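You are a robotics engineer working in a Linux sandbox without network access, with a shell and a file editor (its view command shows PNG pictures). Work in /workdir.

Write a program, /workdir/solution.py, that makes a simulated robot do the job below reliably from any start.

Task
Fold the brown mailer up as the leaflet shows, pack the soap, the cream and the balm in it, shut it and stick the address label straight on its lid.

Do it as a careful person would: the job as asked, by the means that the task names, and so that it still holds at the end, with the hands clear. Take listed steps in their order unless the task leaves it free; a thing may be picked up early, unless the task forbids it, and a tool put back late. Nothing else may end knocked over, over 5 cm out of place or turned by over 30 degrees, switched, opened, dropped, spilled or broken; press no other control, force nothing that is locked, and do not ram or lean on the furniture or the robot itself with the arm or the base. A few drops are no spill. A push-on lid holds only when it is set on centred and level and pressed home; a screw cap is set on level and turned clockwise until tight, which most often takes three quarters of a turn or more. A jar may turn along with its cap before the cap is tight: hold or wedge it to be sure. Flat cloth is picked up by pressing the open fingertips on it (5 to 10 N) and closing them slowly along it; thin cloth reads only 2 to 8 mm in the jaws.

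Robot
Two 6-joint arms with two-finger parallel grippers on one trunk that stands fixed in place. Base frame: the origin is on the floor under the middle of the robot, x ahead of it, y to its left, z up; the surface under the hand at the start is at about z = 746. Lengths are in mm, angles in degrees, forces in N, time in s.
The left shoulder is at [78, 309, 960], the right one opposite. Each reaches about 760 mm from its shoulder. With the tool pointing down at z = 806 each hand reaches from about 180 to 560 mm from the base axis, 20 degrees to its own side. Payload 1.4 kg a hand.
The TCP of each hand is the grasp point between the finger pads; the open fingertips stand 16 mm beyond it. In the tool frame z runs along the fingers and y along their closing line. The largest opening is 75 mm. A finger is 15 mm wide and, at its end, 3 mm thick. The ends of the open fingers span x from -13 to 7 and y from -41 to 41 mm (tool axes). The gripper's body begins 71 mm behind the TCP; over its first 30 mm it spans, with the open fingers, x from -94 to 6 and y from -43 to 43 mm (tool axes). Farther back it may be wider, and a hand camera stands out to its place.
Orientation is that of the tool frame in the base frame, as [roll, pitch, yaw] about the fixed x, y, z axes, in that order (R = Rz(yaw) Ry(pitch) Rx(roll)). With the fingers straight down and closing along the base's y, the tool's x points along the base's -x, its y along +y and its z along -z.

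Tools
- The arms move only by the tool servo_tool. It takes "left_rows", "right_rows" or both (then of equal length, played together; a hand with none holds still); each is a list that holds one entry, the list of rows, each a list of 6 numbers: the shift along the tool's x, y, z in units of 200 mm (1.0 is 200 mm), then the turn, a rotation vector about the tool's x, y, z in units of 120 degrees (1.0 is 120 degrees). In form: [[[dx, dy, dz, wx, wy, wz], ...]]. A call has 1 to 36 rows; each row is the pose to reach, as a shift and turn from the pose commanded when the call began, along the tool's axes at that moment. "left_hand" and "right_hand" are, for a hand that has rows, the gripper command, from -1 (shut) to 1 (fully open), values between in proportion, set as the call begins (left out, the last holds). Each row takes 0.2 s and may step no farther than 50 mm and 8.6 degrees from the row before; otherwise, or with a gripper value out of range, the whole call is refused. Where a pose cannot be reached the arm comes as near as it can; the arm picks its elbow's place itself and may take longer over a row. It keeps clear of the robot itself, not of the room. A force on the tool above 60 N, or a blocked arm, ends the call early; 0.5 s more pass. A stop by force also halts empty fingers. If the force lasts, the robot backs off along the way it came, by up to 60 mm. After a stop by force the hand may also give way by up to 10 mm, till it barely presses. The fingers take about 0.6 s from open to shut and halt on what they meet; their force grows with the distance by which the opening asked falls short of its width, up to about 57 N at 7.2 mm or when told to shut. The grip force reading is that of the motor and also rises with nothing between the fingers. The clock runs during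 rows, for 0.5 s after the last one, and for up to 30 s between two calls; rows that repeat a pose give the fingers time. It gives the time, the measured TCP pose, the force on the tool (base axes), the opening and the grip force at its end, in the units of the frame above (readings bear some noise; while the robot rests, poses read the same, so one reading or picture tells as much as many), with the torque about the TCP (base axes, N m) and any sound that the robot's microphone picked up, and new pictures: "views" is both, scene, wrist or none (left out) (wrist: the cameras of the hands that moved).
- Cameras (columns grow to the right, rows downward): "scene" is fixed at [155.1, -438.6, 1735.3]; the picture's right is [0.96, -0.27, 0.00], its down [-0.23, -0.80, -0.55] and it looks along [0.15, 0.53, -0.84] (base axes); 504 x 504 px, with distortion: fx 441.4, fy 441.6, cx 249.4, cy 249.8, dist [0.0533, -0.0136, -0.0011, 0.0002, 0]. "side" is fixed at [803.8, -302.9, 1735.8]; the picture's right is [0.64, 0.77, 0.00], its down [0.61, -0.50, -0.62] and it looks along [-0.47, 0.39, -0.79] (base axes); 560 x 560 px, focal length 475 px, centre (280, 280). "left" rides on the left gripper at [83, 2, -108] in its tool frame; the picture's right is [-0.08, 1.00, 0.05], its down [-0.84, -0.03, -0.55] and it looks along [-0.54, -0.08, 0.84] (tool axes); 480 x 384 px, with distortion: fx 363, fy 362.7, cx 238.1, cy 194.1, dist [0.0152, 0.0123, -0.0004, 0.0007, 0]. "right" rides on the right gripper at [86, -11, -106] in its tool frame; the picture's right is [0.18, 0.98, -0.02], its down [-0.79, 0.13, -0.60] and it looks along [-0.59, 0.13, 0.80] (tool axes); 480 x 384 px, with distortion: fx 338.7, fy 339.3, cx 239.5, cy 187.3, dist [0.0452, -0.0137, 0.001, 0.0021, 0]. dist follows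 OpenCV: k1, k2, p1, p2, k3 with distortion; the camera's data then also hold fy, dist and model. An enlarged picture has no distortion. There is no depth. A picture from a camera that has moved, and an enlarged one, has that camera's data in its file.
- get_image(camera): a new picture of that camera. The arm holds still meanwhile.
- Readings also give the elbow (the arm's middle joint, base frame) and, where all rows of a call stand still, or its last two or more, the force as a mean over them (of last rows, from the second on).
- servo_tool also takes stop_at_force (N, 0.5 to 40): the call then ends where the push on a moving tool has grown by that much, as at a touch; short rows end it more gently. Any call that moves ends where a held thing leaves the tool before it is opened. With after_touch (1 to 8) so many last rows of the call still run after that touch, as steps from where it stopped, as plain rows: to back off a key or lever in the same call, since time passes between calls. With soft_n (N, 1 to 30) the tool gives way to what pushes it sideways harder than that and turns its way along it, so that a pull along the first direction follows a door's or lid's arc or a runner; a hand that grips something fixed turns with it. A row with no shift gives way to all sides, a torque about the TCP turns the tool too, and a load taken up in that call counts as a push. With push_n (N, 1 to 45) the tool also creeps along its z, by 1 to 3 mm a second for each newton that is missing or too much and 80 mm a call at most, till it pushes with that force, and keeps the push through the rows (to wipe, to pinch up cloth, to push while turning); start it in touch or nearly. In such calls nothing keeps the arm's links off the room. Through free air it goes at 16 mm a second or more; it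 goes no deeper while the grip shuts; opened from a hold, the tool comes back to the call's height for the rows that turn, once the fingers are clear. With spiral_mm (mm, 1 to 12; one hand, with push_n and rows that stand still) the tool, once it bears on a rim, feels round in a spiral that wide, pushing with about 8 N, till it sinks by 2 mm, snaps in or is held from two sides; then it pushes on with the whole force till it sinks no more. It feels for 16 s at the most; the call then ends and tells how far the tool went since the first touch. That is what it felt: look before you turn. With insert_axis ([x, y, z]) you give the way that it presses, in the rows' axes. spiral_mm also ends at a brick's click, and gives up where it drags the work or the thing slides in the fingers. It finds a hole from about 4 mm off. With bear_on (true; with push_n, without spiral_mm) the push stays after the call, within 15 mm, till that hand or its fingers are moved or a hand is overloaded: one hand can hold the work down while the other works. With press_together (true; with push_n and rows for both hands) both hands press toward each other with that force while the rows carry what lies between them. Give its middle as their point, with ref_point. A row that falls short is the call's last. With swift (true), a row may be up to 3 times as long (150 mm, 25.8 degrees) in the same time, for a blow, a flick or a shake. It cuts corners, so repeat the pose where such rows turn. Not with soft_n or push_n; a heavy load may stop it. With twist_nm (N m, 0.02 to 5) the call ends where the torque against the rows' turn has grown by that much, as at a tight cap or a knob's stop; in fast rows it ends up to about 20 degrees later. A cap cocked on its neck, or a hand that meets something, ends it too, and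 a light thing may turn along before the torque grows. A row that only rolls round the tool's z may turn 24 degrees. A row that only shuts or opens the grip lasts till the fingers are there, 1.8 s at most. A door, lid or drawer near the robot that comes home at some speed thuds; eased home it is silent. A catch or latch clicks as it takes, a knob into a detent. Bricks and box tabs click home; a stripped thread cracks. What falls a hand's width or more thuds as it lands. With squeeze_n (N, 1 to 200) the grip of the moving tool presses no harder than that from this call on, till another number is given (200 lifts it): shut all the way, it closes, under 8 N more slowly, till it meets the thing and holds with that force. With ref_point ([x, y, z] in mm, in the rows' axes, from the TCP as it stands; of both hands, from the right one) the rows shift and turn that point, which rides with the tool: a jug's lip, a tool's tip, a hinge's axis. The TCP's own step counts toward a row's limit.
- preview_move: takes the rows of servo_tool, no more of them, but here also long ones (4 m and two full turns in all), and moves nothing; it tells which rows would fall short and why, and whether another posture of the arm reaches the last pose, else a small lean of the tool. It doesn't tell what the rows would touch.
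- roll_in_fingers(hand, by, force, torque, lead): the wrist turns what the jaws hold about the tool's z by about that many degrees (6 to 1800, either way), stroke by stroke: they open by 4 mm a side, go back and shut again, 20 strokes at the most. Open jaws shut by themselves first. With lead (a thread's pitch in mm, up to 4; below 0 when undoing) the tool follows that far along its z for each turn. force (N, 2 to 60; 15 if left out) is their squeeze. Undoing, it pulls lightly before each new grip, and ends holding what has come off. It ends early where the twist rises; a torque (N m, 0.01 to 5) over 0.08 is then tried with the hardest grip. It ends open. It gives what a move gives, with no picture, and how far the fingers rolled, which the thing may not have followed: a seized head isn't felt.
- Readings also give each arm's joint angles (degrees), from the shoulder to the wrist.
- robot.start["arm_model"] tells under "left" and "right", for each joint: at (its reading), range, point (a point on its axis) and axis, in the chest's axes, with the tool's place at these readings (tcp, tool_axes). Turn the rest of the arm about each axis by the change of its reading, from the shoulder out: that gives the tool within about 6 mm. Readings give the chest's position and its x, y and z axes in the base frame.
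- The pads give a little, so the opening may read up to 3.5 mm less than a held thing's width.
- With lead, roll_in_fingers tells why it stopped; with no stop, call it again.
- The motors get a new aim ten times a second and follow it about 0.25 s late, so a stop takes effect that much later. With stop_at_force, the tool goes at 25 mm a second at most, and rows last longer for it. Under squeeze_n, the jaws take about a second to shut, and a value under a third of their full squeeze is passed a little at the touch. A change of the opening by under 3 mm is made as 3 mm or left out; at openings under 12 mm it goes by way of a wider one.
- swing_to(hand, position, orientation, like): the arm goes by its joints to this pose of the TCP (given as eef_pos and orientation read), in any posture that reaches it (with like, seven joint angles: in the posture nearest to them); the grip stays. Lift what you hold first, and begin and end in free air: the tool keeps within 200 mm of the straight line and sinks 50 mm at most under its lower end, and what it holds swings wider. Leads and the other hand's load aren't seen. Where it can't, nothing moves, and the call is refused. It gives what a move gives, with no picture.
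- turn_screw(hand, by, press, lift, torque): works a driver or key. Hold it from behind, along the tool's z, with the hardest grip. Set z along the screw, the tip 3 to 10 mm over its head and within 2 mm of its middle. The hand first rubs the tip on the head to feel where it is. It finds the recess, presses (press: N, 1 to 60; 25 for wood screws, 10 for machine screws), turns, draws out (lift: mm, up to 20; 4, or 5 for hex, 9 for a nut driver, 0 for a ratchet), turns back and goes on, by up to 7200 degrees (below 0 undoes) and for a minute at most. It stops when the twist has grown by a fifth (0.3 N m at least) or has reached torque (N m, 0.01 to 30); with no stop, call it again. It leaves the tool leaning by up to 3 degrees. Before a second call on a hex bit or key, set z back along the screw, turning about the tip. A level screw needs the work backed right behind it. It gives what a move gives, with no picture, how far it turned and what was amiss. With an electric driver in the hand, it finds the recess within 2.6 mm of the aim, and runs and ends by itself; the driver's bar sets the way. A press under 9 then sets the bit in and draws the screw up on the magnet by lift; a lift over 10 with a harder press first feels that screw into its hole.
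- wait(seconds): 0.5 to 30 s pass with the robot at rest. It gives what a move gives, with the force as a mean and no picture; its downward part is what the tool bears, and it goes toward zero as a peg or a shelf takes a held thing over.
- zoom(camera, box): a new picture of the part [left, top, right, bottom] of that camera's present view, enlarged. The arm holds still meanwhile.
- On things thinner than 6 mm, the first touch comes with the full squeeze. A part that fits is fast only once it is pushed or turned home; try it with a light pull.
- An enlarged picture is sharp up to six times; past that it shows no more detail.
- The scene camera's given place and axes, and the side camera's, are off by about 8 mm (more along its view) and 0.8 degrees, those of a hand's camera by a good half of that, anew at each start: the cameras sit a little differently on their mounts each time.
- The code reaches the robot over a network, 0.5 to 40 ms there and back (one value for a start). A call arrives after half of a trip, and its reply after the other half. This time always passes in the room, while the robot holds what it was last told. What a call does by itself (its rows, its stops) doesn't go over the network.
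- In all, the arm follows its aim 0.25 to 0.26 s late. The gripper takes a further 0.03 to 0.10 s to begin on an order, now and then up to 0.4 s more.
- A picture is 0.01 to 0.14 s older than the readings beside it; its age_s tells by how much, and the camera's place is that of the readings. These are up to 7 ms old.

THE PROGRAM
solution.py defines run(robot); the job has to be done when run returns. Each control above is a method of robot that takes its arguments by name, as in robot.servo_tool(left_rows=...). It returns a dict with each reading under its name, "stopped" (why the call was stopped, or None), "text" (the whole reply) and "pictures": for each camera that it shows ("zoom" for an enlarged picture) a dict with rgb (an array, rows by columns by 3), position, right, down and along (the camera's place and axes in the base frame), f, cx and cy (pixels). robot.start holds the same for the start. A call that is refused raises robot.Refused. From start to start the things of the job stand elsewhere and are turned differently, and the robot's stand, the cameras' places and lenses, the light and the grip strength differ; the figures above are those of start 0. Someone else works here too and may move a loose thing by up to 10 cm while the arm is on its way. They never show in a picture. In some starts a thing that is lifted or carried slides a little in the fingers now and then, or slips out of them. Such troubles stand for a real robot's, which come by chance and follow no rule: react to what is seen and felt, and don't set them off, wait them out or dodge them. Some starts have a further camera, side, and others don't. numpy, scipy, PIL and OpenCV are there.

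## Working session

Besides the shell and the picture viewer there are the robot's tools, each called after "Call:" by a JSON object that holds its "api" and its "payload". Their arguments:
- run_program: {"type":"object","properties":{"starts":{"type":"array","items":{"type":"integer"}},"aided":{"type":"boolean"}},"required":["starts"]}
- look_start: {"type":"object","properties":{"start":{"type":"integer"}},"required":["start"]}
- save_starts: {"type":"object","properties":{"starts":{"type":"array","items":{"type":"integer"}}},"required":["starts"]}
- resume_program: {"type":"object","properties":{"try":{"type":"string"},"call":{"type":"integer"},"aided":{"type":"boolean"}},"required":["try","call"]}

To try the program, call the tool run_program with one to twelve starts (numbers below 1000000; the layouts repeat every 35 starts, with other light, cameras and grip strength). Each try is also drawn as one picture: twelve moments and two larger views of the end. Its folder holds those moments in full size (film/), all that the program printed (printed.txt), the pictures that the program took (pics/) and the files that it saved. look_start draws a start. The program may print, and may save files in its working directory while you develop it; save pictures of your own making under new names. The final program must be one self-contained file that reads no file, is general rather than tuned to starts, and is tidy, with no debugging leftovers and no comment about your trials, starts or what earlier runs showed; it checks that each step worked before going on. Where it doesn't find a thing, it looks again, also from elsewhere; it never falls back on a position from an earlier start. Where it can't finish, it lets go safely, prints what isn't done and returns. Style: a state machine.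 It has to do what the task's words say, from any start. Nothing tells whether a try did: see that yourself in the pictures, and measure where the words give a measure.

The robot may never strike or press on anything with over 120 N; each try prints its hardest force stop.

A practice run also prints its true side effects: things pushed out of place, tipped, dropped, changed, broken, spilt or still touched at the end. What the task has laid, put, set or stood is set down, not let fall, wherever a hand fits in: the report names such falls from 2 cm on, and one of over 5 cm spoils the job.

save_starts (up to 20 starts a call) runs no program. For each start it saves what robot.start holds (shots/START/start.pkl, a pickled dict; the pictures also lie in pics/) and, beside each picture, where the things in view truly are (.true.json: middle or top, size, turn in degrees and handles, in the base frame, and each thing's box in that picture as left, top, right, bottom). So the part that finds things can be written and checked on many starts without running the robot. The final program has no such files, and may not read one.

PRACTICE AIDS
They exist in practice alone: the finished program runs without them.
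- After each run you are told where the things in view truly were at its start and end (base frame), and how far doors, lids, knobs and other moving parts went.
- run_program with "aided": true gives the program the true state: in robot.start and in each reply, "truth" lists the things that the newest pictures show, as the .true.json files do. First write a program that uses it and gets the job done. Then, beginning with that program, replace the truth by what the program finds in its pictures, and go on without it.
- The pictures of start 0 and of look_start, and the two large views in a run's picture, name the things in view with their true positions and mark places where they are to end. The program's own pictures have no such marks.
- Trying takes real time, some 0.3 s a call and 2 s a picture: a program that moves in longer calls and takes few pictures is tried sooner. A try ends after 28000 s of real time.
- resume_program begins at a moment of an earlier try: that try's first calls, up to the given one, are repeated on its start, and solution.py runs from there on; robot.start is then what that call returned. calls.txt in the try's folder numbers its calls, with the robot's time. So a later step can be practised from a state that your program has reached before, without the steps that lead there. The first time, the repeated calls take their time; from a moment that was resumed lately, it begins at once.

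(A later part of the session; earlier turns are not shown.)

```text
truly, parts that move: brown mailer front wall turns from 90 (shut) to 0 (open) degrees: 0 at the start, 0 to 159.9 on the way, 89.3 at the end; brown mailer right front ear turns from 90 (shut) to 0 (open) degrees: -0 at the start, -68.7 to 159.7 on the way, 89.5 at the end; brown mailer right outer wall turns from 90 (shut) to 0 (open) degrees: -0 at the start, -0 to 90.5 on the way, 89.6 at the end; brown mailer left front ear turns from 90 (shut) to 0 (open) degrees: -0 at the start, -68.7 to 169.5 on the way, 89.5 at the end; brown mailer right wall top turns from 90 (shut) to 0 (open) degrees: 0 at the start, -0.2 to 98.9 on the way, 80.9 at the end; brown mailer right inner wall turns from 90 (shut) to 0 (open) degrees: 0 at the start, -0.3 to 104.2 on the way, 98.3 at the end; brown mailer back wall turns from 90 (shut) to 0 (open) degrees: -0 at the start, -0.4 to 151 on the way, 91.1 at the end; brown mailer left outer wall turns from 90 (shut) to 0 (open) degrees: -0 at the start, -0 to 90.7 on the way, 89.7 at the end
prop: a move of the right hand ended early
face: a move of the right hand ended early
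wing right: the left hand has no room for its move
wing right: the left hand has no room for its move
Not done: the carton of the balm has been dented

start 207: the program ran to its end; ended at 1105 s after 566 calls; force stops 0; side effects: none; picture: runs/089_start207/film.png
truly, at the start (base frame, mm): brown mailer middle [474.0, 44.0, 752.0], turned -143.0 degrees; soap middle [432.0, 425.0, 766.0], turned -143.0 degrees; brown mailer inside top [477.0, 40.0, 754.0], turned -143.0 degrees; cream middle [512.0, 415.0, 765.0], turned -110.0 degrees; balm middle [580.0, 455.0, 766.0], turned -83.0 degrees; address label middle [479.0, -431.0, 826.0], turned -126.0 degrees; brown mailer right inner wall middle [316.0, -77.0, 752.0], turned to -0.0 degrees (shut 90.0, open 0.0); brown mailer right wall top middle [343.0, -56.0, 752.0], turned to -0.0 degrees (shut 90.0, open 0.0); brown mailer right front ear middle [326.0, 40.0, 752.0], turned to -0.0 degrees (shut 90.0, open 0.0); brown mailer right outer wall middle [371.0, -35.0, 752.0], turned to -0.0 degrees (shut 90.0, open 0.0); brown mailer right back ear middle [431.0, -98.0, 752.0], turned to 0.0 degrees (shut 90.0, open 0.0); brown mailer front wall middle [421.0, 113.0, 752.0], turned to 0.0 degrees (shut 90.0, open 0.0); brown mailer right lid wing middle [492.0, -162.0, 752.0], turned to 0.0 degrees (shut 90.0, open 0.0); brown mailer back wall middle [528.0, -27.0, 752.0], turned to -0.0 degrees (shut 90.0, open 0.0); order board middle [522.0, 429.0, 754.0], turned 103.0 degrees; brown mailer lid middle [580.0, -95.0, 752.0], turned to -0.0 degrees (shut 90.0, open 0.0)
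truly, at the end (base frame, mm): brown mailer middle [392.0, 43.0, 752.0], turned -92.0 degrees; soap middle [385.0, 43.0, 781.0], turned 88.0 degrees; brown mailer inside top [396.0, 43.0, 754.0], turned -92.0 degrees; cream middle [411.0, 42.0, 763.0], turned 87.0 degrees; balm middle [370.0, 41.0, 763.0], turned 87.0 degrees; address label middle [393.0, 41.0, 816.0], turned -93.0 degrees; label feeder middle [500.0, -446.0, 788.0], turned -126.0 degrees; teal t-shirt middle [441.0, -627.0, 788.0], its own corners (two of the hem, then the upper outer ends) [[439.0, -707.0, 752.0], [430.0, -633.0, 752.0], [536.0, -581.0, 752.0], [357.0, -679.0, 752.0]], the middle of its top edge [457.0, -544.0, 756.0], 19% lying open; order board middle [522.0, 429.0, 754.0], turned 103.0 degrees; brown mailer left wall top middle [396.0, 138.0, 816.0], turned to 79.2 degrees (shut 90.0, open 0.0); brown mailer left front ear middle [364.0, 139.0, 783.0], turned to 89.5 degrees (shut 90.0, open 0.0); brown mailer left outer wall middle [396.0, 141.0, 784.0], turned to 89.7 degrees (shut 90.0, open 0.0); brown mailer left inner wall middle [396.0, 134.0, 786.0], turned to 100.0 degrees (shut 90.0, open 0.0); brown mailer left lid wing middle [397.0, 130.0, 790.0], turned to 89.1 degrees (shut 90.0, open 0.0); brown mailer left back ear middle [427.0, 137.0, 782.0], turned to 89.5 degrees (shut 90.0, open 0.0); left drawer of the table middle [491.0, 268.0, 656.0], slid to 49.7 (shut 0.0, open 310.0)
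truly, parts that move: brown mailer right inner wall turns from 90 (shut) to 0 (open) degrees: -0 at the start, -0.1 to 104.4 on the way, 99.1 at the end; brown mailer right wall top turns from 90 (shut) to 0 (open) degrees: -0 at the start, -0 to 98.7 on the way, 80.2 at the end; brown mailer right front ear turns from 90 (shut) to 0 (open) degrees: -0 at the start, -27.6 to 165.8 on the way, 89.5 at the end; brown mailer right outer wall turns from 90 (shut) to 0 (open) degrees: -0 at the start, -0 to 90.6 on the way, 89.6 at the end; brown mailer right back ear turns from 90 (shut) to 0 (open) degrees: 0 at the start, -30.4 to 167.3 on the way, 89.5 at the end; brown mailer front wall turns from 90 (shut) to 0 (open) degrees: 0 at the start, 0 to 148 on the way, 89.3 at the end; brown mailer right lid wing turns from 90 (shut) to 0 (open) degrees: 0 at the start, 0 to 152.7 on the way, 89.1 at the end; brown mailer back wall turns from 90 (shut) to 0 (open) degrees: -0 at the start, -0.3 to 149 on the way, 91 at the end
stick: the label is neither seen nor felt in the fingers
The mailer is packed, shut and labelled.
```

```bash
cd /workdir && ls && wc -l src/*.py && tools/sm 089 | head -150
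```

```text
exp
pics
runs
shots
solution.py
src
src_064
src_072
src_079
src_080
src_082
src_088
src_089
start0
tools
view
   164 src/a_kin.py
   313 src/b_card.py
   265 src/b_fit.py
   357 src/c_rig.py
   140 src/d_plan.py
   183 src/e_survey.py
   236 src/f_moves.py
   318 src/g_sight.py
   206 src/h_walls.py
   181 src/i_sides.py
    87 src/j_pack.py
   206 src/k_lid.py
   134 src/m_label.py
   336 src/n_job.py
   151 src/z_dev.py
  3277 total
196 | align x3 | lid x3 | 503 peel: !the label is out of the right hand's reach <> | 515 peel: !the label is out of the right hand's reach <> | 527 peel: !the label is out of the right hand's reach <> | 539 peel: !the label is out of the right hand's reach <> | 551 peel: !the label is out of the right hand's reach <> | 563 peel: !the label is out of the right hand's reach <> | END peel
197 | front x2 | 289 roll left: !the tabs of the left wall did not click home <> | roll left x4 | lid x3 | 654 lost 0.15 | lid x3 | 739 lost 0.16 | END lid
198 | align x2 | lid x3 | label off [ 2.9 -0.4 1.5 0. 0. 0.  | END rubTraceback (most recent call last):
  File "/workdir/tools/sm", line 8, in <module>
    for l in open(d+'/notes.txt'):
             ~~~~^^^^^^^^^^^^^^^^
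FileNotFoundError: [Errno 2] No such file or directory: '/workdir/runs/089_start199/notes.txt'
```

```bash
cd /workdir && for s in 199 203 205; do echo == $s; ls runs/089_start$s; tail -c 900 runs/089_start$s/printed.txt; echo; tail -4 runs/089_start$s/calls.txt | cut -c1-300; done
```

```text
== 199
calls.txt
ck_0.pkl
ck_106.pkl
ck_140.pkl
ck_155.pkl
ck_190.pkl
ck_212.pkl
ck_220.pkl
ck_228.pkl
ck_250.pkl
ck_272.pkl
ck_277.pkl
ck_285.pkl
ck_293.pkl
ck_305.pkl
ck_319.pkl
ck_329.pkl
ck_336.pkl
ck_346.pkl
ck_353.pkl
ck_363.pkl
ck_374.pkl
ck_385.pkl
ck_394.pkl
ck_416.pkl
ck_89.pkl
film
film.png
pics
printed.txt
solution.py

437 823.0 s servo_tool
438 823.0 s get_image
439 823.2 s zoom
440 823.4 s zoom
== 203
calls.txt
ck_0.pkl
ck_109.pkl
ck_123.pkl
ck_162.pkl
ck_177.pkl
ck_198.pkl
ck_236.pkl
ck_244.pkl
ck_252.pkl
ck_274.pkl
ck_298.pkl
ck_303.pkl
ck_311.pkl
ck_319.pkl
ck_331.pkl
ck_34.pkl
ck_345.pkl
ck_355.pkl
ck_374.pkl
ck_384.pkl
ck_399.pkl
ck_410.pkl
ck_429.pkl
ck_439.pkl
ck_448.pkl
ck_470.pkl
film
film.png
pics
printed.txt
solution.py
survey: the right hand's camera does not make out the blank

491 895.1 s servo_tool
492 895.1 s get_image
493 895.3 s zoom
494 895.5 s zoom
== 205
calls.txt
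ck_0.pkl
ck_129.pkl
ck_144.pkl
ck_165.pkl
ck_184.pkl
ck_192.pkl
ck_200.pkl
ck_222.pkl
ck_246.pkl
ck_251.pkl
ck_259.pkl
ck_267.pkl
ck_279.pkl
ck_294.pkl
ck_304.pkl
ck_313.pkl
ck_323.pkl
ck_330.pkl
ck_340.pkl
ck_347.pkl
ck_357.pkl
ck_366.pkl
ck_388.pkl
ck_423.pkl
ck_439.pkl
ck_466.pkl
ck_81.pkl
ck_95.pkl
film
film.png
pics
printed.txt
solution.py
lid: the tuck has not curled

479 926.2 s servo_tool
480 927.0 s servo_tool
481 927.0 s zoom
482 927.1 s zoom
```

```bash
cd /workdir && cat src/k_lid.py src/n_job.py
```

```text
from j_pack import *  # DEV


# ---------------------------------------------------------------- the lid

SPRING = 0.64
# Angles of tuck and lid on the way into the box, and the fingers' opening.
CURL = ((52, 0, 62), (64, 0, 62), (77, 0, 62), (88, 0, 62), (98, 0, 60))
SWING = ((100, 11, 58), (100, 20, 54), (101, 28, 47), (103, 35, 47), (106, 42, 47), (111, 48, 47), (115, 53, 47), (115, 58, 47),
         (115, 63, 47))


class Closer(Packer):

    def on_wing(self, hand, lean, angle, along=66):
        s = SIGN[hand]
        rim = self.rim(hand + " wing", (LID_AT + along, s * (WING_AT + 26)), 0, self.shape({hand + " wing": angle}))
        return fork(rim, s, THICK, 90, -s * lean)

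    def take_wing(self, hand, pose):
        self.go(hand, backed(pose, 50), 32, [pose])
        self.rig.grip(hand, 0)
        st(self, "wing gripped", hand)  # TRACE
        if not 1 < self.arms[hand].opening < 5:
            raise Failure("the wing is not in the fingers")

    def free_wing(self, hand):
        self.rig.grip(hand, 26, 2)
        self.rig.line(hand, [backed(self.arms[hand].goal, 50)])
        st(self, "wing free", hand)  # TRACE

    def turn_wing(self, hand):
        """Grip the wing and turn it, so that its crease gives and the lid's does not."""
        wing = hand + " wing"
        now = self.angles[wing]
        lean, end = self.choose(
            hand, [(abs(b - 45) / 100 + (150 - e) / 50, (b, e)) for b in range(35, 61, 5) for e in range(90, 151, 5)],
            [(lambda b, e, k=k: self.on_wing(hand, b, now + k * (e - now)), self.angles, 30 if k < 1 else THICK)
             for k in (0, 0.6, 1)], skip=[wing])
        rest = SPRING * (end - 11)
        self.take_wing(hand, self.on_wing(hand, lean, now))
        self.rig.line(hand, [self.on_wing(hand, lean, a) for a in np.linspace(now, end, 22)])
        st(self, "wing turned", hand)  # TRACE
        self.rig.call("wait", seconds=3)
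        self.rig.line(hand, [self.on_wing(hand, lean, a) for a in np.linspace(end, rest, 10)])
        self.free_wing(hand)
        self.angles[wing] = rest - 6

    def pinch_wing(self, hand, end=155):
        """One finger pushes the wing on round and pinches it toward the other, which backs the lid."""
        s, opening, inward = SIGN[hand], 38, 30
        crease = self.rim("lid", (LID_AT + 58, s * WING_AT), s * 90)

        def at(lean, out, opening=opening):
            return fork(crease, s, opening, 90, s * lean, out, -2 * (opening > 30))

        lean, = self.choose(hand, [(abs(b - 28) / 60, (b,)) for b in range(12, 37, 4)],
                            [(lambda b, k=k: at(b, k), self.angles, opening) for k in (45, -inward)], skip=[hand + " wing"])
        self.go(hand, at(lean, 50), opening, [at(lean, 18)])
        steps = (0, -15, -inward)
        self.guide(hand, [at(lean, k) for k in steps], [2.2 * crease[:3, :3] @ unit(vec(0, -opening, k)) for k in steps])
        narrow = inward * math.tan(math.radians(180 - end)) + THICK
        self.shove(hand, [at(lean, -inward, narrow)] * 3, [-3 * crease[:3, 1]] * 3, 40, narrow)
        st(self, "wing pinched", hand)  # TRACE
        self.rig.call("wait", seconds=4)
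        self.shove(hand, [at(lean, -inward), at(lean, 30)], [np.zeros(3)] * 2, 70, opening)
        st(self, "wing free", hand)  # TRACE
        self.angles[hand + " wing"] = 88

    def break_tuck(self, hand):
        """Grip the tuck and turn it square, so that its crease gives and the lid's does not."""
        s = SIGN[hand]

        def at(lean, v, angle):
            rim = self.rim("tuck", (TUCK_AT + 30, s * v), 0, self.shape({"tuck": angle, "lid": min(0, 22 - 0.4 * angle)}))
            return fork(rim, s, THICK, 90, -s * lean)

        now = self.angles["tuck"]
        *pick, end = self.choose(
            hand, [(abs(b - 50) / 200 + (100 - e) / 40, (b, v, e))
                   for b in range(20, 76, 5) for v in (15, 35, 55) for e in range(70, 101, 5)],
            [(lambda b, v, e, k=k: at(b, v, now + k * (e - now)), self.angles, 26 if k < 1 else THICK) for k in (0, 0.6, 1)],
            skip=["tuck"])
        rest = SPRING * (end - 11)
        self.go(hand, backed(at(*pick, now), 60), 30, [at(*pick, now)])
        self.rig.grip(hand, 0)
        st(self, "tuck gripped", hand)  # TRACE
        if not 1 < self.arms[hand].opening < 5:
            raise Failure("the tuck is not in the fingers")
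        self.rig.line(hand, [at(*pick, a) for a in np.linspace(now, end, 14)], 50)
        st(self, "tuck turned", hand)  # TRACE
        self.rig.call("wait", seconds=3)
        self.rig.line(hand, [at(*pick, a) for a in np.linspace(end, rest, 7)], 50)
        self.rig.grip(hand, 26, 2)
        self.rig.line(hand, [backed(at(*pick, rest), 60)])
        st(self, "tuck free", hand)  # TRACE
        self.angles["tuck"] = rest

    def tucked_in(self):
        return self.angles["lid"] > 66 and self.angles["tuck"] > 70

    def hold_lid(self, hand):
        """Grip the folded wing, below the tuck's way."""
        def at(lean, away=0.0):
            return backed(self.on_wing(hand, lean, self.angles[hand + " wing"], 36), away)

        stages = [(lambda b, k=k: at(b, k), self.shape({"tuck": 98}), 26) for k in (0, 50)]
        self.take_wing(hand, at(*self.choose(hand, [(b / 200, (b,)) for b in range(54, 83, 4)], stages, skip=[hand + " wing"])))

    def brace(self, hand):
        """Set a fingertip against the middle of the back wall, as a stop for the light box. Gives its way out."""
        self.park(hand)
        clear, touch = self.plan(hand, [self.behind("back", (106, SIGN[hand] * v), {}, off) for v, off in ((30, 12), (0, 0))])
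        self.go(hand, clear, 0, [touch], 40)
        return clear

    def raise_lid(self, hand):
        """Push a lid that hangs half shut back from within."""
        stops = []
        for i, angle in enumerate(np.linspace(self.angles["lid"], -22, 6)):
            shape = self.shape({"lid": angle})
            point, normal = self.face("tuck", (TUCK_AT + 22, SIGN[hand] * 64, THICK + 8 * (i == 0)), shape)
            stops.append(Stop(point, normal, shape, ["tuck"] if i else ()))
        outside = Stop(stops[0].point + 50 * SIGN[hand] * self.place[:3, 1], stops[0].normal, self.angles)
        clear, *poses = self.plan(hand, [outside] + stops)
        self.go(hand, clear, 0, poses[:1])
        self.shove(hand, poses[1:], [-0.4 * i * self.panel("lid", s.angles)[:3, 2] for i, s in enumerate(stops[1:], 1)], 35)
        st(self, "lid raised", hand)  # TRACE
        self.rig.call("wait", seconds=5)
        self.rig.line(hand, poses[1:-1][::-1] + [shifted(poses[1], (clear - poses[0])[:3, 3])], 60)
        self.angles["lid"] = 12

    def shut_lid(self, hand):
        """Two fingertips take the corner between lid and tuck, which curls the tuck in, and swing it into the box.

        The tuck is bent no more than it must be: its spring against the front wall keeps the lid down.
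        """
        s, mate, arm, span = SIGN[hand], other(hand), self.arms[hand], CURL[-1][2]
        ahead = self.place[:3, 0]

        def corner(lid):
            return self.rim("lid", (TUCK_AT, 0), 0, self.shape({"lid": lid}))

        def at(lean, tuck, lid, opening, off=0.0):
            tilt = min(92 + lid, 112)
            along = min(47, (span * math.sin(math.radians(tilt)) - 2) / math.sin(math.radians(tuck)))
            tip = polar(along, tuck) + polar(MID + off, tuck - 90) + (0, MID) + polar(opening, -tilt)
            tip += polar(6.2 * math.sin(math.radians(lean)), 90 - tilt)
            return fork(corner(lid), s, opening, tilt, -s * lean, *tip)

        def on_lid(lid, tilt):
            up, out = polar(6.2 * math.sin(math.radians(lean)), tilt)
            return fork(corner(lid), s, span, tilt, -s * lean, out - 32, up)

        def swing(pose, tuck, lid, on_tuck, opening=span):
            self.angles.update(tuck=tuck, lid=lid)
            on_face = (min(90 + 7 * lid, 220) - on_tuck * (47 + 108 * math.cos(math.radians(tuck)))) / 80
            push = on_tuck * self.panel("tuck")[:3, 2] + on_face * self.panel("lid")[:3, 2] + extra
            path = through(arm.goal, [shifted(pose, shallow * corner(lid)[:3, 1])], 40)
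            pushes, stop = np.linspace(arm.push, push, len(path) + 1)[1:], self.arms[mate].goal
            self.rig.play({hand: path, mate: [stop]}, {hand: opening},
                          {hand: pushes, mate: [-0.7 * max(p @ ahead, 0) * ahead for p in pushes]})
            self.place = shifted(origin, ((self.arms[mate].tip - apply(stop, TIP)) @ ahead) * ahead)
            st(self, f"swing {tuck:.0f} {lid:.0f} {extra} {gap(origin, self.place)[0]:.1f}", hand)  # TRACE
            lag = apply(path[-1], TIP) - arm.tip
            extra[:] = np.clip(extra + 0.08 * lag, -3, 3)
            return np.linalg.norm(lag)

        bent, ajar, tucked = self.angles["tuck"], self.angles["lid"], self.tucked_in()
        start, end = (bent, ajar, CURL[0][2], 14), (110, 66, span)
        lean, = self.choose(hand, [(b / 150, (b,)) for b in range(0, 51, 5)],
                            [(lambda b, k=k: at(b, *k), self.shape({"tuck": k[0], "lid": k[1]}), k[2])
                             for k in (end if tucked else start, end)], False, ["tuck", "lid", "front"])
        # The other hand holds the lid back until the tuck is level, and then stops the box from sliding away.
        clear = self.brace(mate) if tucked else self.hold_lid(mate)
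        trail = [shifted(on_lid(ajar, 140), 15 * EZ) if tucked else at(lean, *start)]
        self.go(hand, trail[0], span if tucked else start[2])
        origin, extra, shallow = self.place, np.zeros(3), 0.0
        for step in () if tucked else CURL + SWING:
            if step == SWING[0]:
                self.free_wing(mate)
                self.place = origin
                clear = self.brace(mate)
            tuck, lid, opening = max(step[0], bent + 4), max(step[1], ajar), step[2]
            trail.append(at(lean, tuck, lid, opening))
            lag = swing(trail[-1], tuck, lid, min(0.05 * tuck - 1, 4.2), opening)
            seen = step in (SWING[1], SWING[4]) and self.glance(hand, {"tuck": tuck, "lid": lid})
            if (tuck < 110 and lag > 19) or (seen and seen.angles["tuck"] < tuck - 16 and seen.angles["lid"] > lid + 5):
                self.rig.line(hand, trail[::-1], 60, start[2])
                self.angles.update(tuck=bent + 5, lid=max(ajar, SPRING * (lid - 11)))
                raise Failure("the tuck has not curled")
            if seen and not seen.vague().any():
                miss = arm.tip - apply(at(lean, seen.angles["tuck"], seen.angles["lid"], opening), TIP)
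                shallow += 0.7 * np.clip(miss @ corner(lid)[:3, 1] - shallow, -8, 8)
                note("shallow", shallow)  # TRACE
        for lid, tilt, on_tuck in ((67, 116, 3), (71, 126, 1), (76, 140, 0), (83, 158, 0)):
            if lid > ajar:
                swing(on_lid(lid, tilt), 100, lid, on_tuck)
        for lid, tilt, force in ((91, 172, 6), (93, 172, 12)):
            self.shove(hand, [on_lid(lid, tilt)] * 2, [-force * EZ] * 2, 40)
            st(self, "pressed", hand); note(self.rig.heard, tr("lid", "tuck flap"))  # TRACE
        self.angles.update({"lid": 90, "tuck": 90, "left wing": 90, "right wing": 90})
        self.rig.line(mate, [clear])
        self.rig.call("wait", seconds=15)
        self.lift_off(hand, 70)
        st(self, "off", hand); note(tr("lid", "tuck flap"))  # TRACE
from m_label import *  # DEV


# ---------------------------------------------------------------- the job

# Room (mm) that the flat blank should keep from each thing, and how much that matters.
ELBOW_ROOM = [("feeder", 12, 1.0), ("feeder", 70, 0.008), ("board", 14, 1.0), ("board", 45, 0.01), ("leaflet", 8, 1.0)]


class Job(Labeller):
    """The state machine. Each state does a step, checks it and names the state that follows."""

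    TRIES = 6

    def __init__(self, robot):
        super().__init__(robot)
        self.state, self.visits = ("survey",), Counter()
        self.nearest, self.flaws = 0.0, []

    def run(self):
        while self.state != ("done",) and self.visits[self.state] < self.TRIES:
            if enter(self): return  # TRACE
            self.visits[self.state] += 1
            try:
                if self.shaken and self.state != ("survey",):
                    free = [hand for hand in HANDS if hand not in self.burdens]
                    self.look(free[self.visits[self.state] % len(free)], "back", "lid")
                self.state = getattr(self, "state_" + self.state[0])(*self.state[1:])
            except (Failure, self.rig.robot.Refused) as trouble:
                print(f"{' '.join(self.state)}: {trouble}")
                if failed(self, trouble): return  # TRACE
                self.let_go()
        for hand in list(self.burdens):
            self.attempt(self.put_back, hand)
        self.let_go()
        if self.state != ("done",):
            self.flaws.append(f"the step '{' '.join(self.state)}' and all that follows it")
        print("Not done: " + "; ".join(self.flaws) if self.flaws else "The mailer is packed, shut and labelled.")

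    def attempt(self, step, *args, **options):
        try:
            step(*args, **options)
        except (Failure, self.rig.robot.Refused) as trouble:
            print(f"letting go: {trouble}")

    def let_go(self):
        """Free the hands of the mailer and draw them back. What they carry stays in them."""
        for hand in sorted(HANDS, key=lambda h: h in self.holds):
            self.attempt(self.release, hand)
            if hand not in self.burdens:
                self.attempt(self.rig.grip, hand, max(self.arms[hand].opening + 8, 26), squeeze_n=200)
            self.attempt(self.park, hand)
        self.angles.update(bottom=0.0, front=self.angles["front"] + self.angles["bottom"])
        self.shaken = True

    def crowding(self, spots, yaw, wishes=ELBOW_ROOM):
        """How badly the flat blank would lack room at each of these spots."""
        rim = cut_edges({})[0][::3] @ rot(EZ, yaw).T + spots[:, None]
        return 0.3 * np.maximum(self.nearest - spots[:, 0], 0) ** 2 + sum(
            weight * np.maximum(room - box_distance(rim, *self.obstacles[name]).min(1), 0) ** 2
            for name, room, weight in wishes)

    def folding_place(self):
        """Where the blank has room, both lying straight and turned for folding."""
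        options = []
        for y in range(-150, 96, 5):
            spots = np.array([(x, y, 0) for x in range(370, 451, 5)])
            turned = np.array([turned_for_folding(x, y) for x in spots[:, 0]])
            cost = (self.crowding(spots, 0) + self.crowding(turned[:, :3, 3], heading_of(turned[0]), ELBOW_ROOM[:-1])) / 2
            cost += ((spots[:, 0] - 400) / 25) ** 2 + ((y + 60) / 35) ** 2
            options.append((cost.min(), *spots[cost.argmin(), :2]))
        note("folding place", np.array(min(options)))  # TRACE
        return placed(*min(options)[1:], 0)

    def way_to(self, goal):
        """Places that lead the flat blank to the goal past its neighbours."""
        count = steps_between(self.place, goal, 100, 16)
        offsets = plan_grid((-60, -60), (61, 61), 6, 0).reshape(-1, 3)
        places = [blend(self.place, goal, i / count) for i in range(1, count)]
        costs = [self.crowding(p[:3, 3] + offsets, heading_of(p)) + (offsets ** 2).sum(1) / 100 for p in places]
        return [shifted(p, offsets[cost.argmin()]) for p, cost in zip(places, costs)] + [goal]

    def box_place(self, room, yaw, low, high, x=385):
        """A place for the box with this room to the feeder, between these bounds of y."""
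        return placed(max(x, self.nearest - 45), np.clip(corners(self.obstacles["feeder"])[:, 1].max() + room, low, high), yaw)

    def closing_place(self):
        return self.box_place(210, 0, 25, 55, 402)

    def state_survey(self):
        for hand in HANDS:
            self.park(hand)
        if not self.find_blank():
            raise Failure("the blank is not in sight")
        anchor(self)  # TRACE
        x, y = self.place[:2, 3]
        self.nearest = x - 28
        self.obstacles = {"right": Block(placed(400, y - 530, 0), vec(400, 300, 80)),
                          "left": Block(placed(400, y + 530, 0), vec(400, 300, 30)),
                          "leaflet": Block(placed(x + 400, y, 0), vec(110, 400, 230))}
        self.calibrate("right")
        self.check_blank()
        self.find_label(self.beside("right"))
        self.park("right")
        self.calibrate("left")
        self.check_blank()
        self.find_leaflet("left")
        self.find_cartons(CARTONS, self.beside("left"))
        del self.obstacles["left"]
        self.find_board()
        self.shaken = False
        self.look("left", "left inner", "lid")
        return "align",

    def state_align(self):
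        goal, attempt = self.folding_place(), self.visits[self.state] - 1
        if steps_between(self.place, goal, 7 + 3 * attempt, 2.5 + attempt / 2) == 1:
            return "tip",
        # The fingers take the diagonal that turns the blank best, or the other one if that has not worked.
        ahead = (1 if heading_of(self.place) > 0 else -1) * (-1) ** (attempt in (2, 4))
        self.slide(vec(ahead * (DEPTH + 8), EAR_END + 3, 0), vec(ahead * 9, 16, 0), self.way_to(goal))
        self.park("right")
        self.look("left", "left inner", "lid")
        return self.state

    def state_tip(self):
        if self.angles["bottom"] > 8 or self.angles["front"] > 15:
            return "prop",
        if steps_between(self.place, self.folding_place(), 24, 5.5) > 1:
            self.let_go()
            del self.visits["align",]
            return "align",
        self.tip_up()
        self.look("left", "lid", "left wing")
        return ("prop",) if self.angles["bottom"] > 8 else self.state

    def state_prop(self):
        if self.angles["back"] > 30:
            return "back",
        if self.angles["bottom"] + self.angles["front"] < 8:
            return "tip",
        self.raise_back()
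        self.look("right", "lid", "right inner")
        return self.state

    def push_off(self):
        """If the blank has slipped toward the robot, push it off by the ears of its back wall."""
        goal = turned_for_folding(*self.folding_place()[:2, 3])
        way, yaw = min(goal[0, 3], 410) - self.place[0, 3], heading_of(self.place)
        if way < 25 or self.place[0, 3] > 377:
            return
        self.release("right")
        turn = np.clip(heading_of(goal) - yaw, -way / 4, way / 4)
        self.slide(vec(DEPTH - 4, 125, 12), -14 * EX, [placed(*self.place[:2, 3] + (way, 0), yaw + turn)], (1, -1, 1))
        self.park("right")
        self.look("left", "back", "left back ear", "left front ear")

    def state_back(self):
        self.push_off()
        if self.angles["back"] > 80:
            return "front",
        self.hold_flap()
        self.set_back()
        self.look("left", "back", "left back ear", "left front ear")
        return self.state

    def state_front(self):
        if self.angles["front"] > 75:
            return "ear", "left", "back"
        self.hold_flap()
        self.set_front()
        self.look("left", "back", "left back ear", "left front ear")
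        return self.state

    def state_ear(self, side, wall):
        if self.angles[f"{side} {wall} ear"] > 88 - self.visits[self.state]:
            return ("ear", side, "front") if wall == "back" else ("flap", side)
        self.hold_flap() if side == "left" else self.take_side("left")
        self.fold_ear(side, wall)
        self.look(side, "back", side + " back ear", side + " front ear", side + " outer")
        return self.state

    def steady(self, side):
        """The other hand grips the box while this side's flap is folded."""
        if self.holds.get(other(side)) not in ("front", "side"):
            self.take_front("right", [{"back": 88}]) if side == "left" else self.take_side("left")
            self.look(side, "back", side + " top", side + " inner")

    def state_flap(self, side):
        if self.angles[side + " outer"] > 20:
            return "roll", side
        self.steady(side)
        self.raise_flap(side)
        self.look(side, "back", side + " top", side + " inner")
        return self.state

    def state_roll(self, side):
        if side in self.walls:
            return ("swap",) if side == "left" else ("turn",)
        self.steady(side)
        leaning_back, askew = self.angles["back"] < 82, heading_of(self.place) > 8
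        if leaning_back:
            self.square_back(side)
        if askew:
            self.carry(other(side), placed(max(self.place[0, 3], 405), self.place[1, 3] + 15, 0))
        if leaning_back or askew:
            self.look(side, "back", side + " top", side + " inner")
        self.roll_flap(side)
        self.release(other(side))
        self.park(other(side))
        return self.state

    def state_swap(self):
        self.take_side("left")
        self.carry("left", self.box_place(340, 0, -60, min(self.place[1, 3] + 120, 150)))
        self.look("right", "back", "right back ear", "right front ear")
        return "ear", "right", "back"

    def state_turn(self):
        self.take_side("right")
        self.carry("right", self.box_place(210, 40, -30, 60))
        self.release("right")
        self.park("right")
        self.look("left", "back")
        return "pick", "cream"

    def state_pick(self, name):
        if self.visits["stow", name] and self.lies_inside(name):
            return "packed", name
        last = self.goods[name]
        way = [Block(blend(last.place, self.place, k), vec(90, 90, 0)) for k in (0.4, 0.75, 1)]
        self.find_cartons([name], self.around(last, 260) + [self.around(b, 440)[0] for b in way] + self.beside("left"))
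        if steps_between(last.place, self.goods[name].place, 30, 360) > 1:
            self.find_cartons([name], self.around(self.goods[name], 260))
        self.rig.heard = ""
        self.pick(name)
        if "crack" in self.rig.heard:
            self.flaws.append(f"the carton of the {name} has been dented")
        return "stow", name

    def state_stow(self, name):
        if "left" in self.burdens:
            self.stow(name)
            self.look("left", "back")
        return "packed" if self.lies_inside(name) else "pick", name

    def state_packed(self, name):
        self.packed.append(name)
        self.obstacles.pop(name, None)
        rest = [n for n in CARTONS if n not in self.packed]
        return ("pick", rest[0]) if rest else ("face",)

    def state_face(self):
        self.take_side("right")
        self.carry("right", self.box_place(175, 0, -40, 60))
        self.look("left", "lid", "left wing")
        return "wing", "left"

    def state_wing(self, side):
        wing = side + " wing"
        if self.angles[wing] > 84 - self.visits[self.state]:
            return ("wing", "right") if side == "left" else ("tuck",)
        self.take_side(other(side))
        if side in self.holds:
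            self.release(side)
            self.park(side)
        if side == "right" and self.visits[self.state] == 1:
            self.carry("left", self.closing_place())
            self.look(side, "lid", wing)
        self.turn_wing(side) if self.angles[wing] < 35 else self.pinch_wing(side)
        self.look(side, "lid", wing, "tuck")
        return self.state

    def state_tuck(self):
        if self.angles["tuck"] > 28:
            return "lid",
        self.take_side("left")
        self.break_tuck("right")
        self.release("left")
        self.park("left")
        self.look("right", "lid", "tuck")
        return self.state

    def state_lid(self):
        if self.angles["lid"] + self.angles["back"] > 177:
            return "peel",
        if not self.tucked_in() and (self.angles["lid"] > 25 or steps_between(self.place, self.closing_place(), 35, 10) > 1):
            return "reopen",
        self.make_way("left")
        self.shut_lid("right")
        self.park("left")
        self.look("right", "lid")
        return self.state

    def state_reopen(self):
        if self.angles["lid"] > 25:
            shapes = [{"lid": a} for a in np.linspace(0, self.angles["lid"], 4)]
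            self.hold("right", -15, [4 - WIDTH], 30, shapes, height=HEIGHT + THICK)
            self.raise_lid("left")
        else:
            self.take_side("left")
            self.carry("left", self.closing_place())
        self.let_go()
        return "tuck",

    def state_peel(self):
        self.find_label(self.around(self.label, 230) + self.beside("right"))
        grip, take_tilt, lay_tilt, turn = self.plan_label()
        if turn:
            self.slide(vec(DEPTH + 11, 70, 50), 14 * EX, [self.place @ placed(0, 0, turn)])
            self.park("left")
            self.look("right", "lid")
            return self.state
        self.take_label(grip, take_tilt, lay_tilt)
        return "stick",

    def state_stick(self):
        if "right" in self.burdens:
            self.look("left", "lid")
            self.stick_label()
        return ("rub",) if self.label_on_lid() is not None else ("peel",)

    def state_rub(self):
        self.rub_label()
        self.look("right", "lid")
        off = self.label_on_lid()
        note("label off", off, lab(), lab("brown mailer"), tr("lid"))  # TRACE
        if off is None or np.hypot(*off[:2]) > 15 or abs(off[5]) > 6:
            self.flaws.append("the label is not straight in the middle of the lid")
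        if self.angles["lid"] + self.angles["back"] < 174:
            self.flaws.append("the lid has come up again")
        return "done",


def run(robot):
    Job(robot).run()
```

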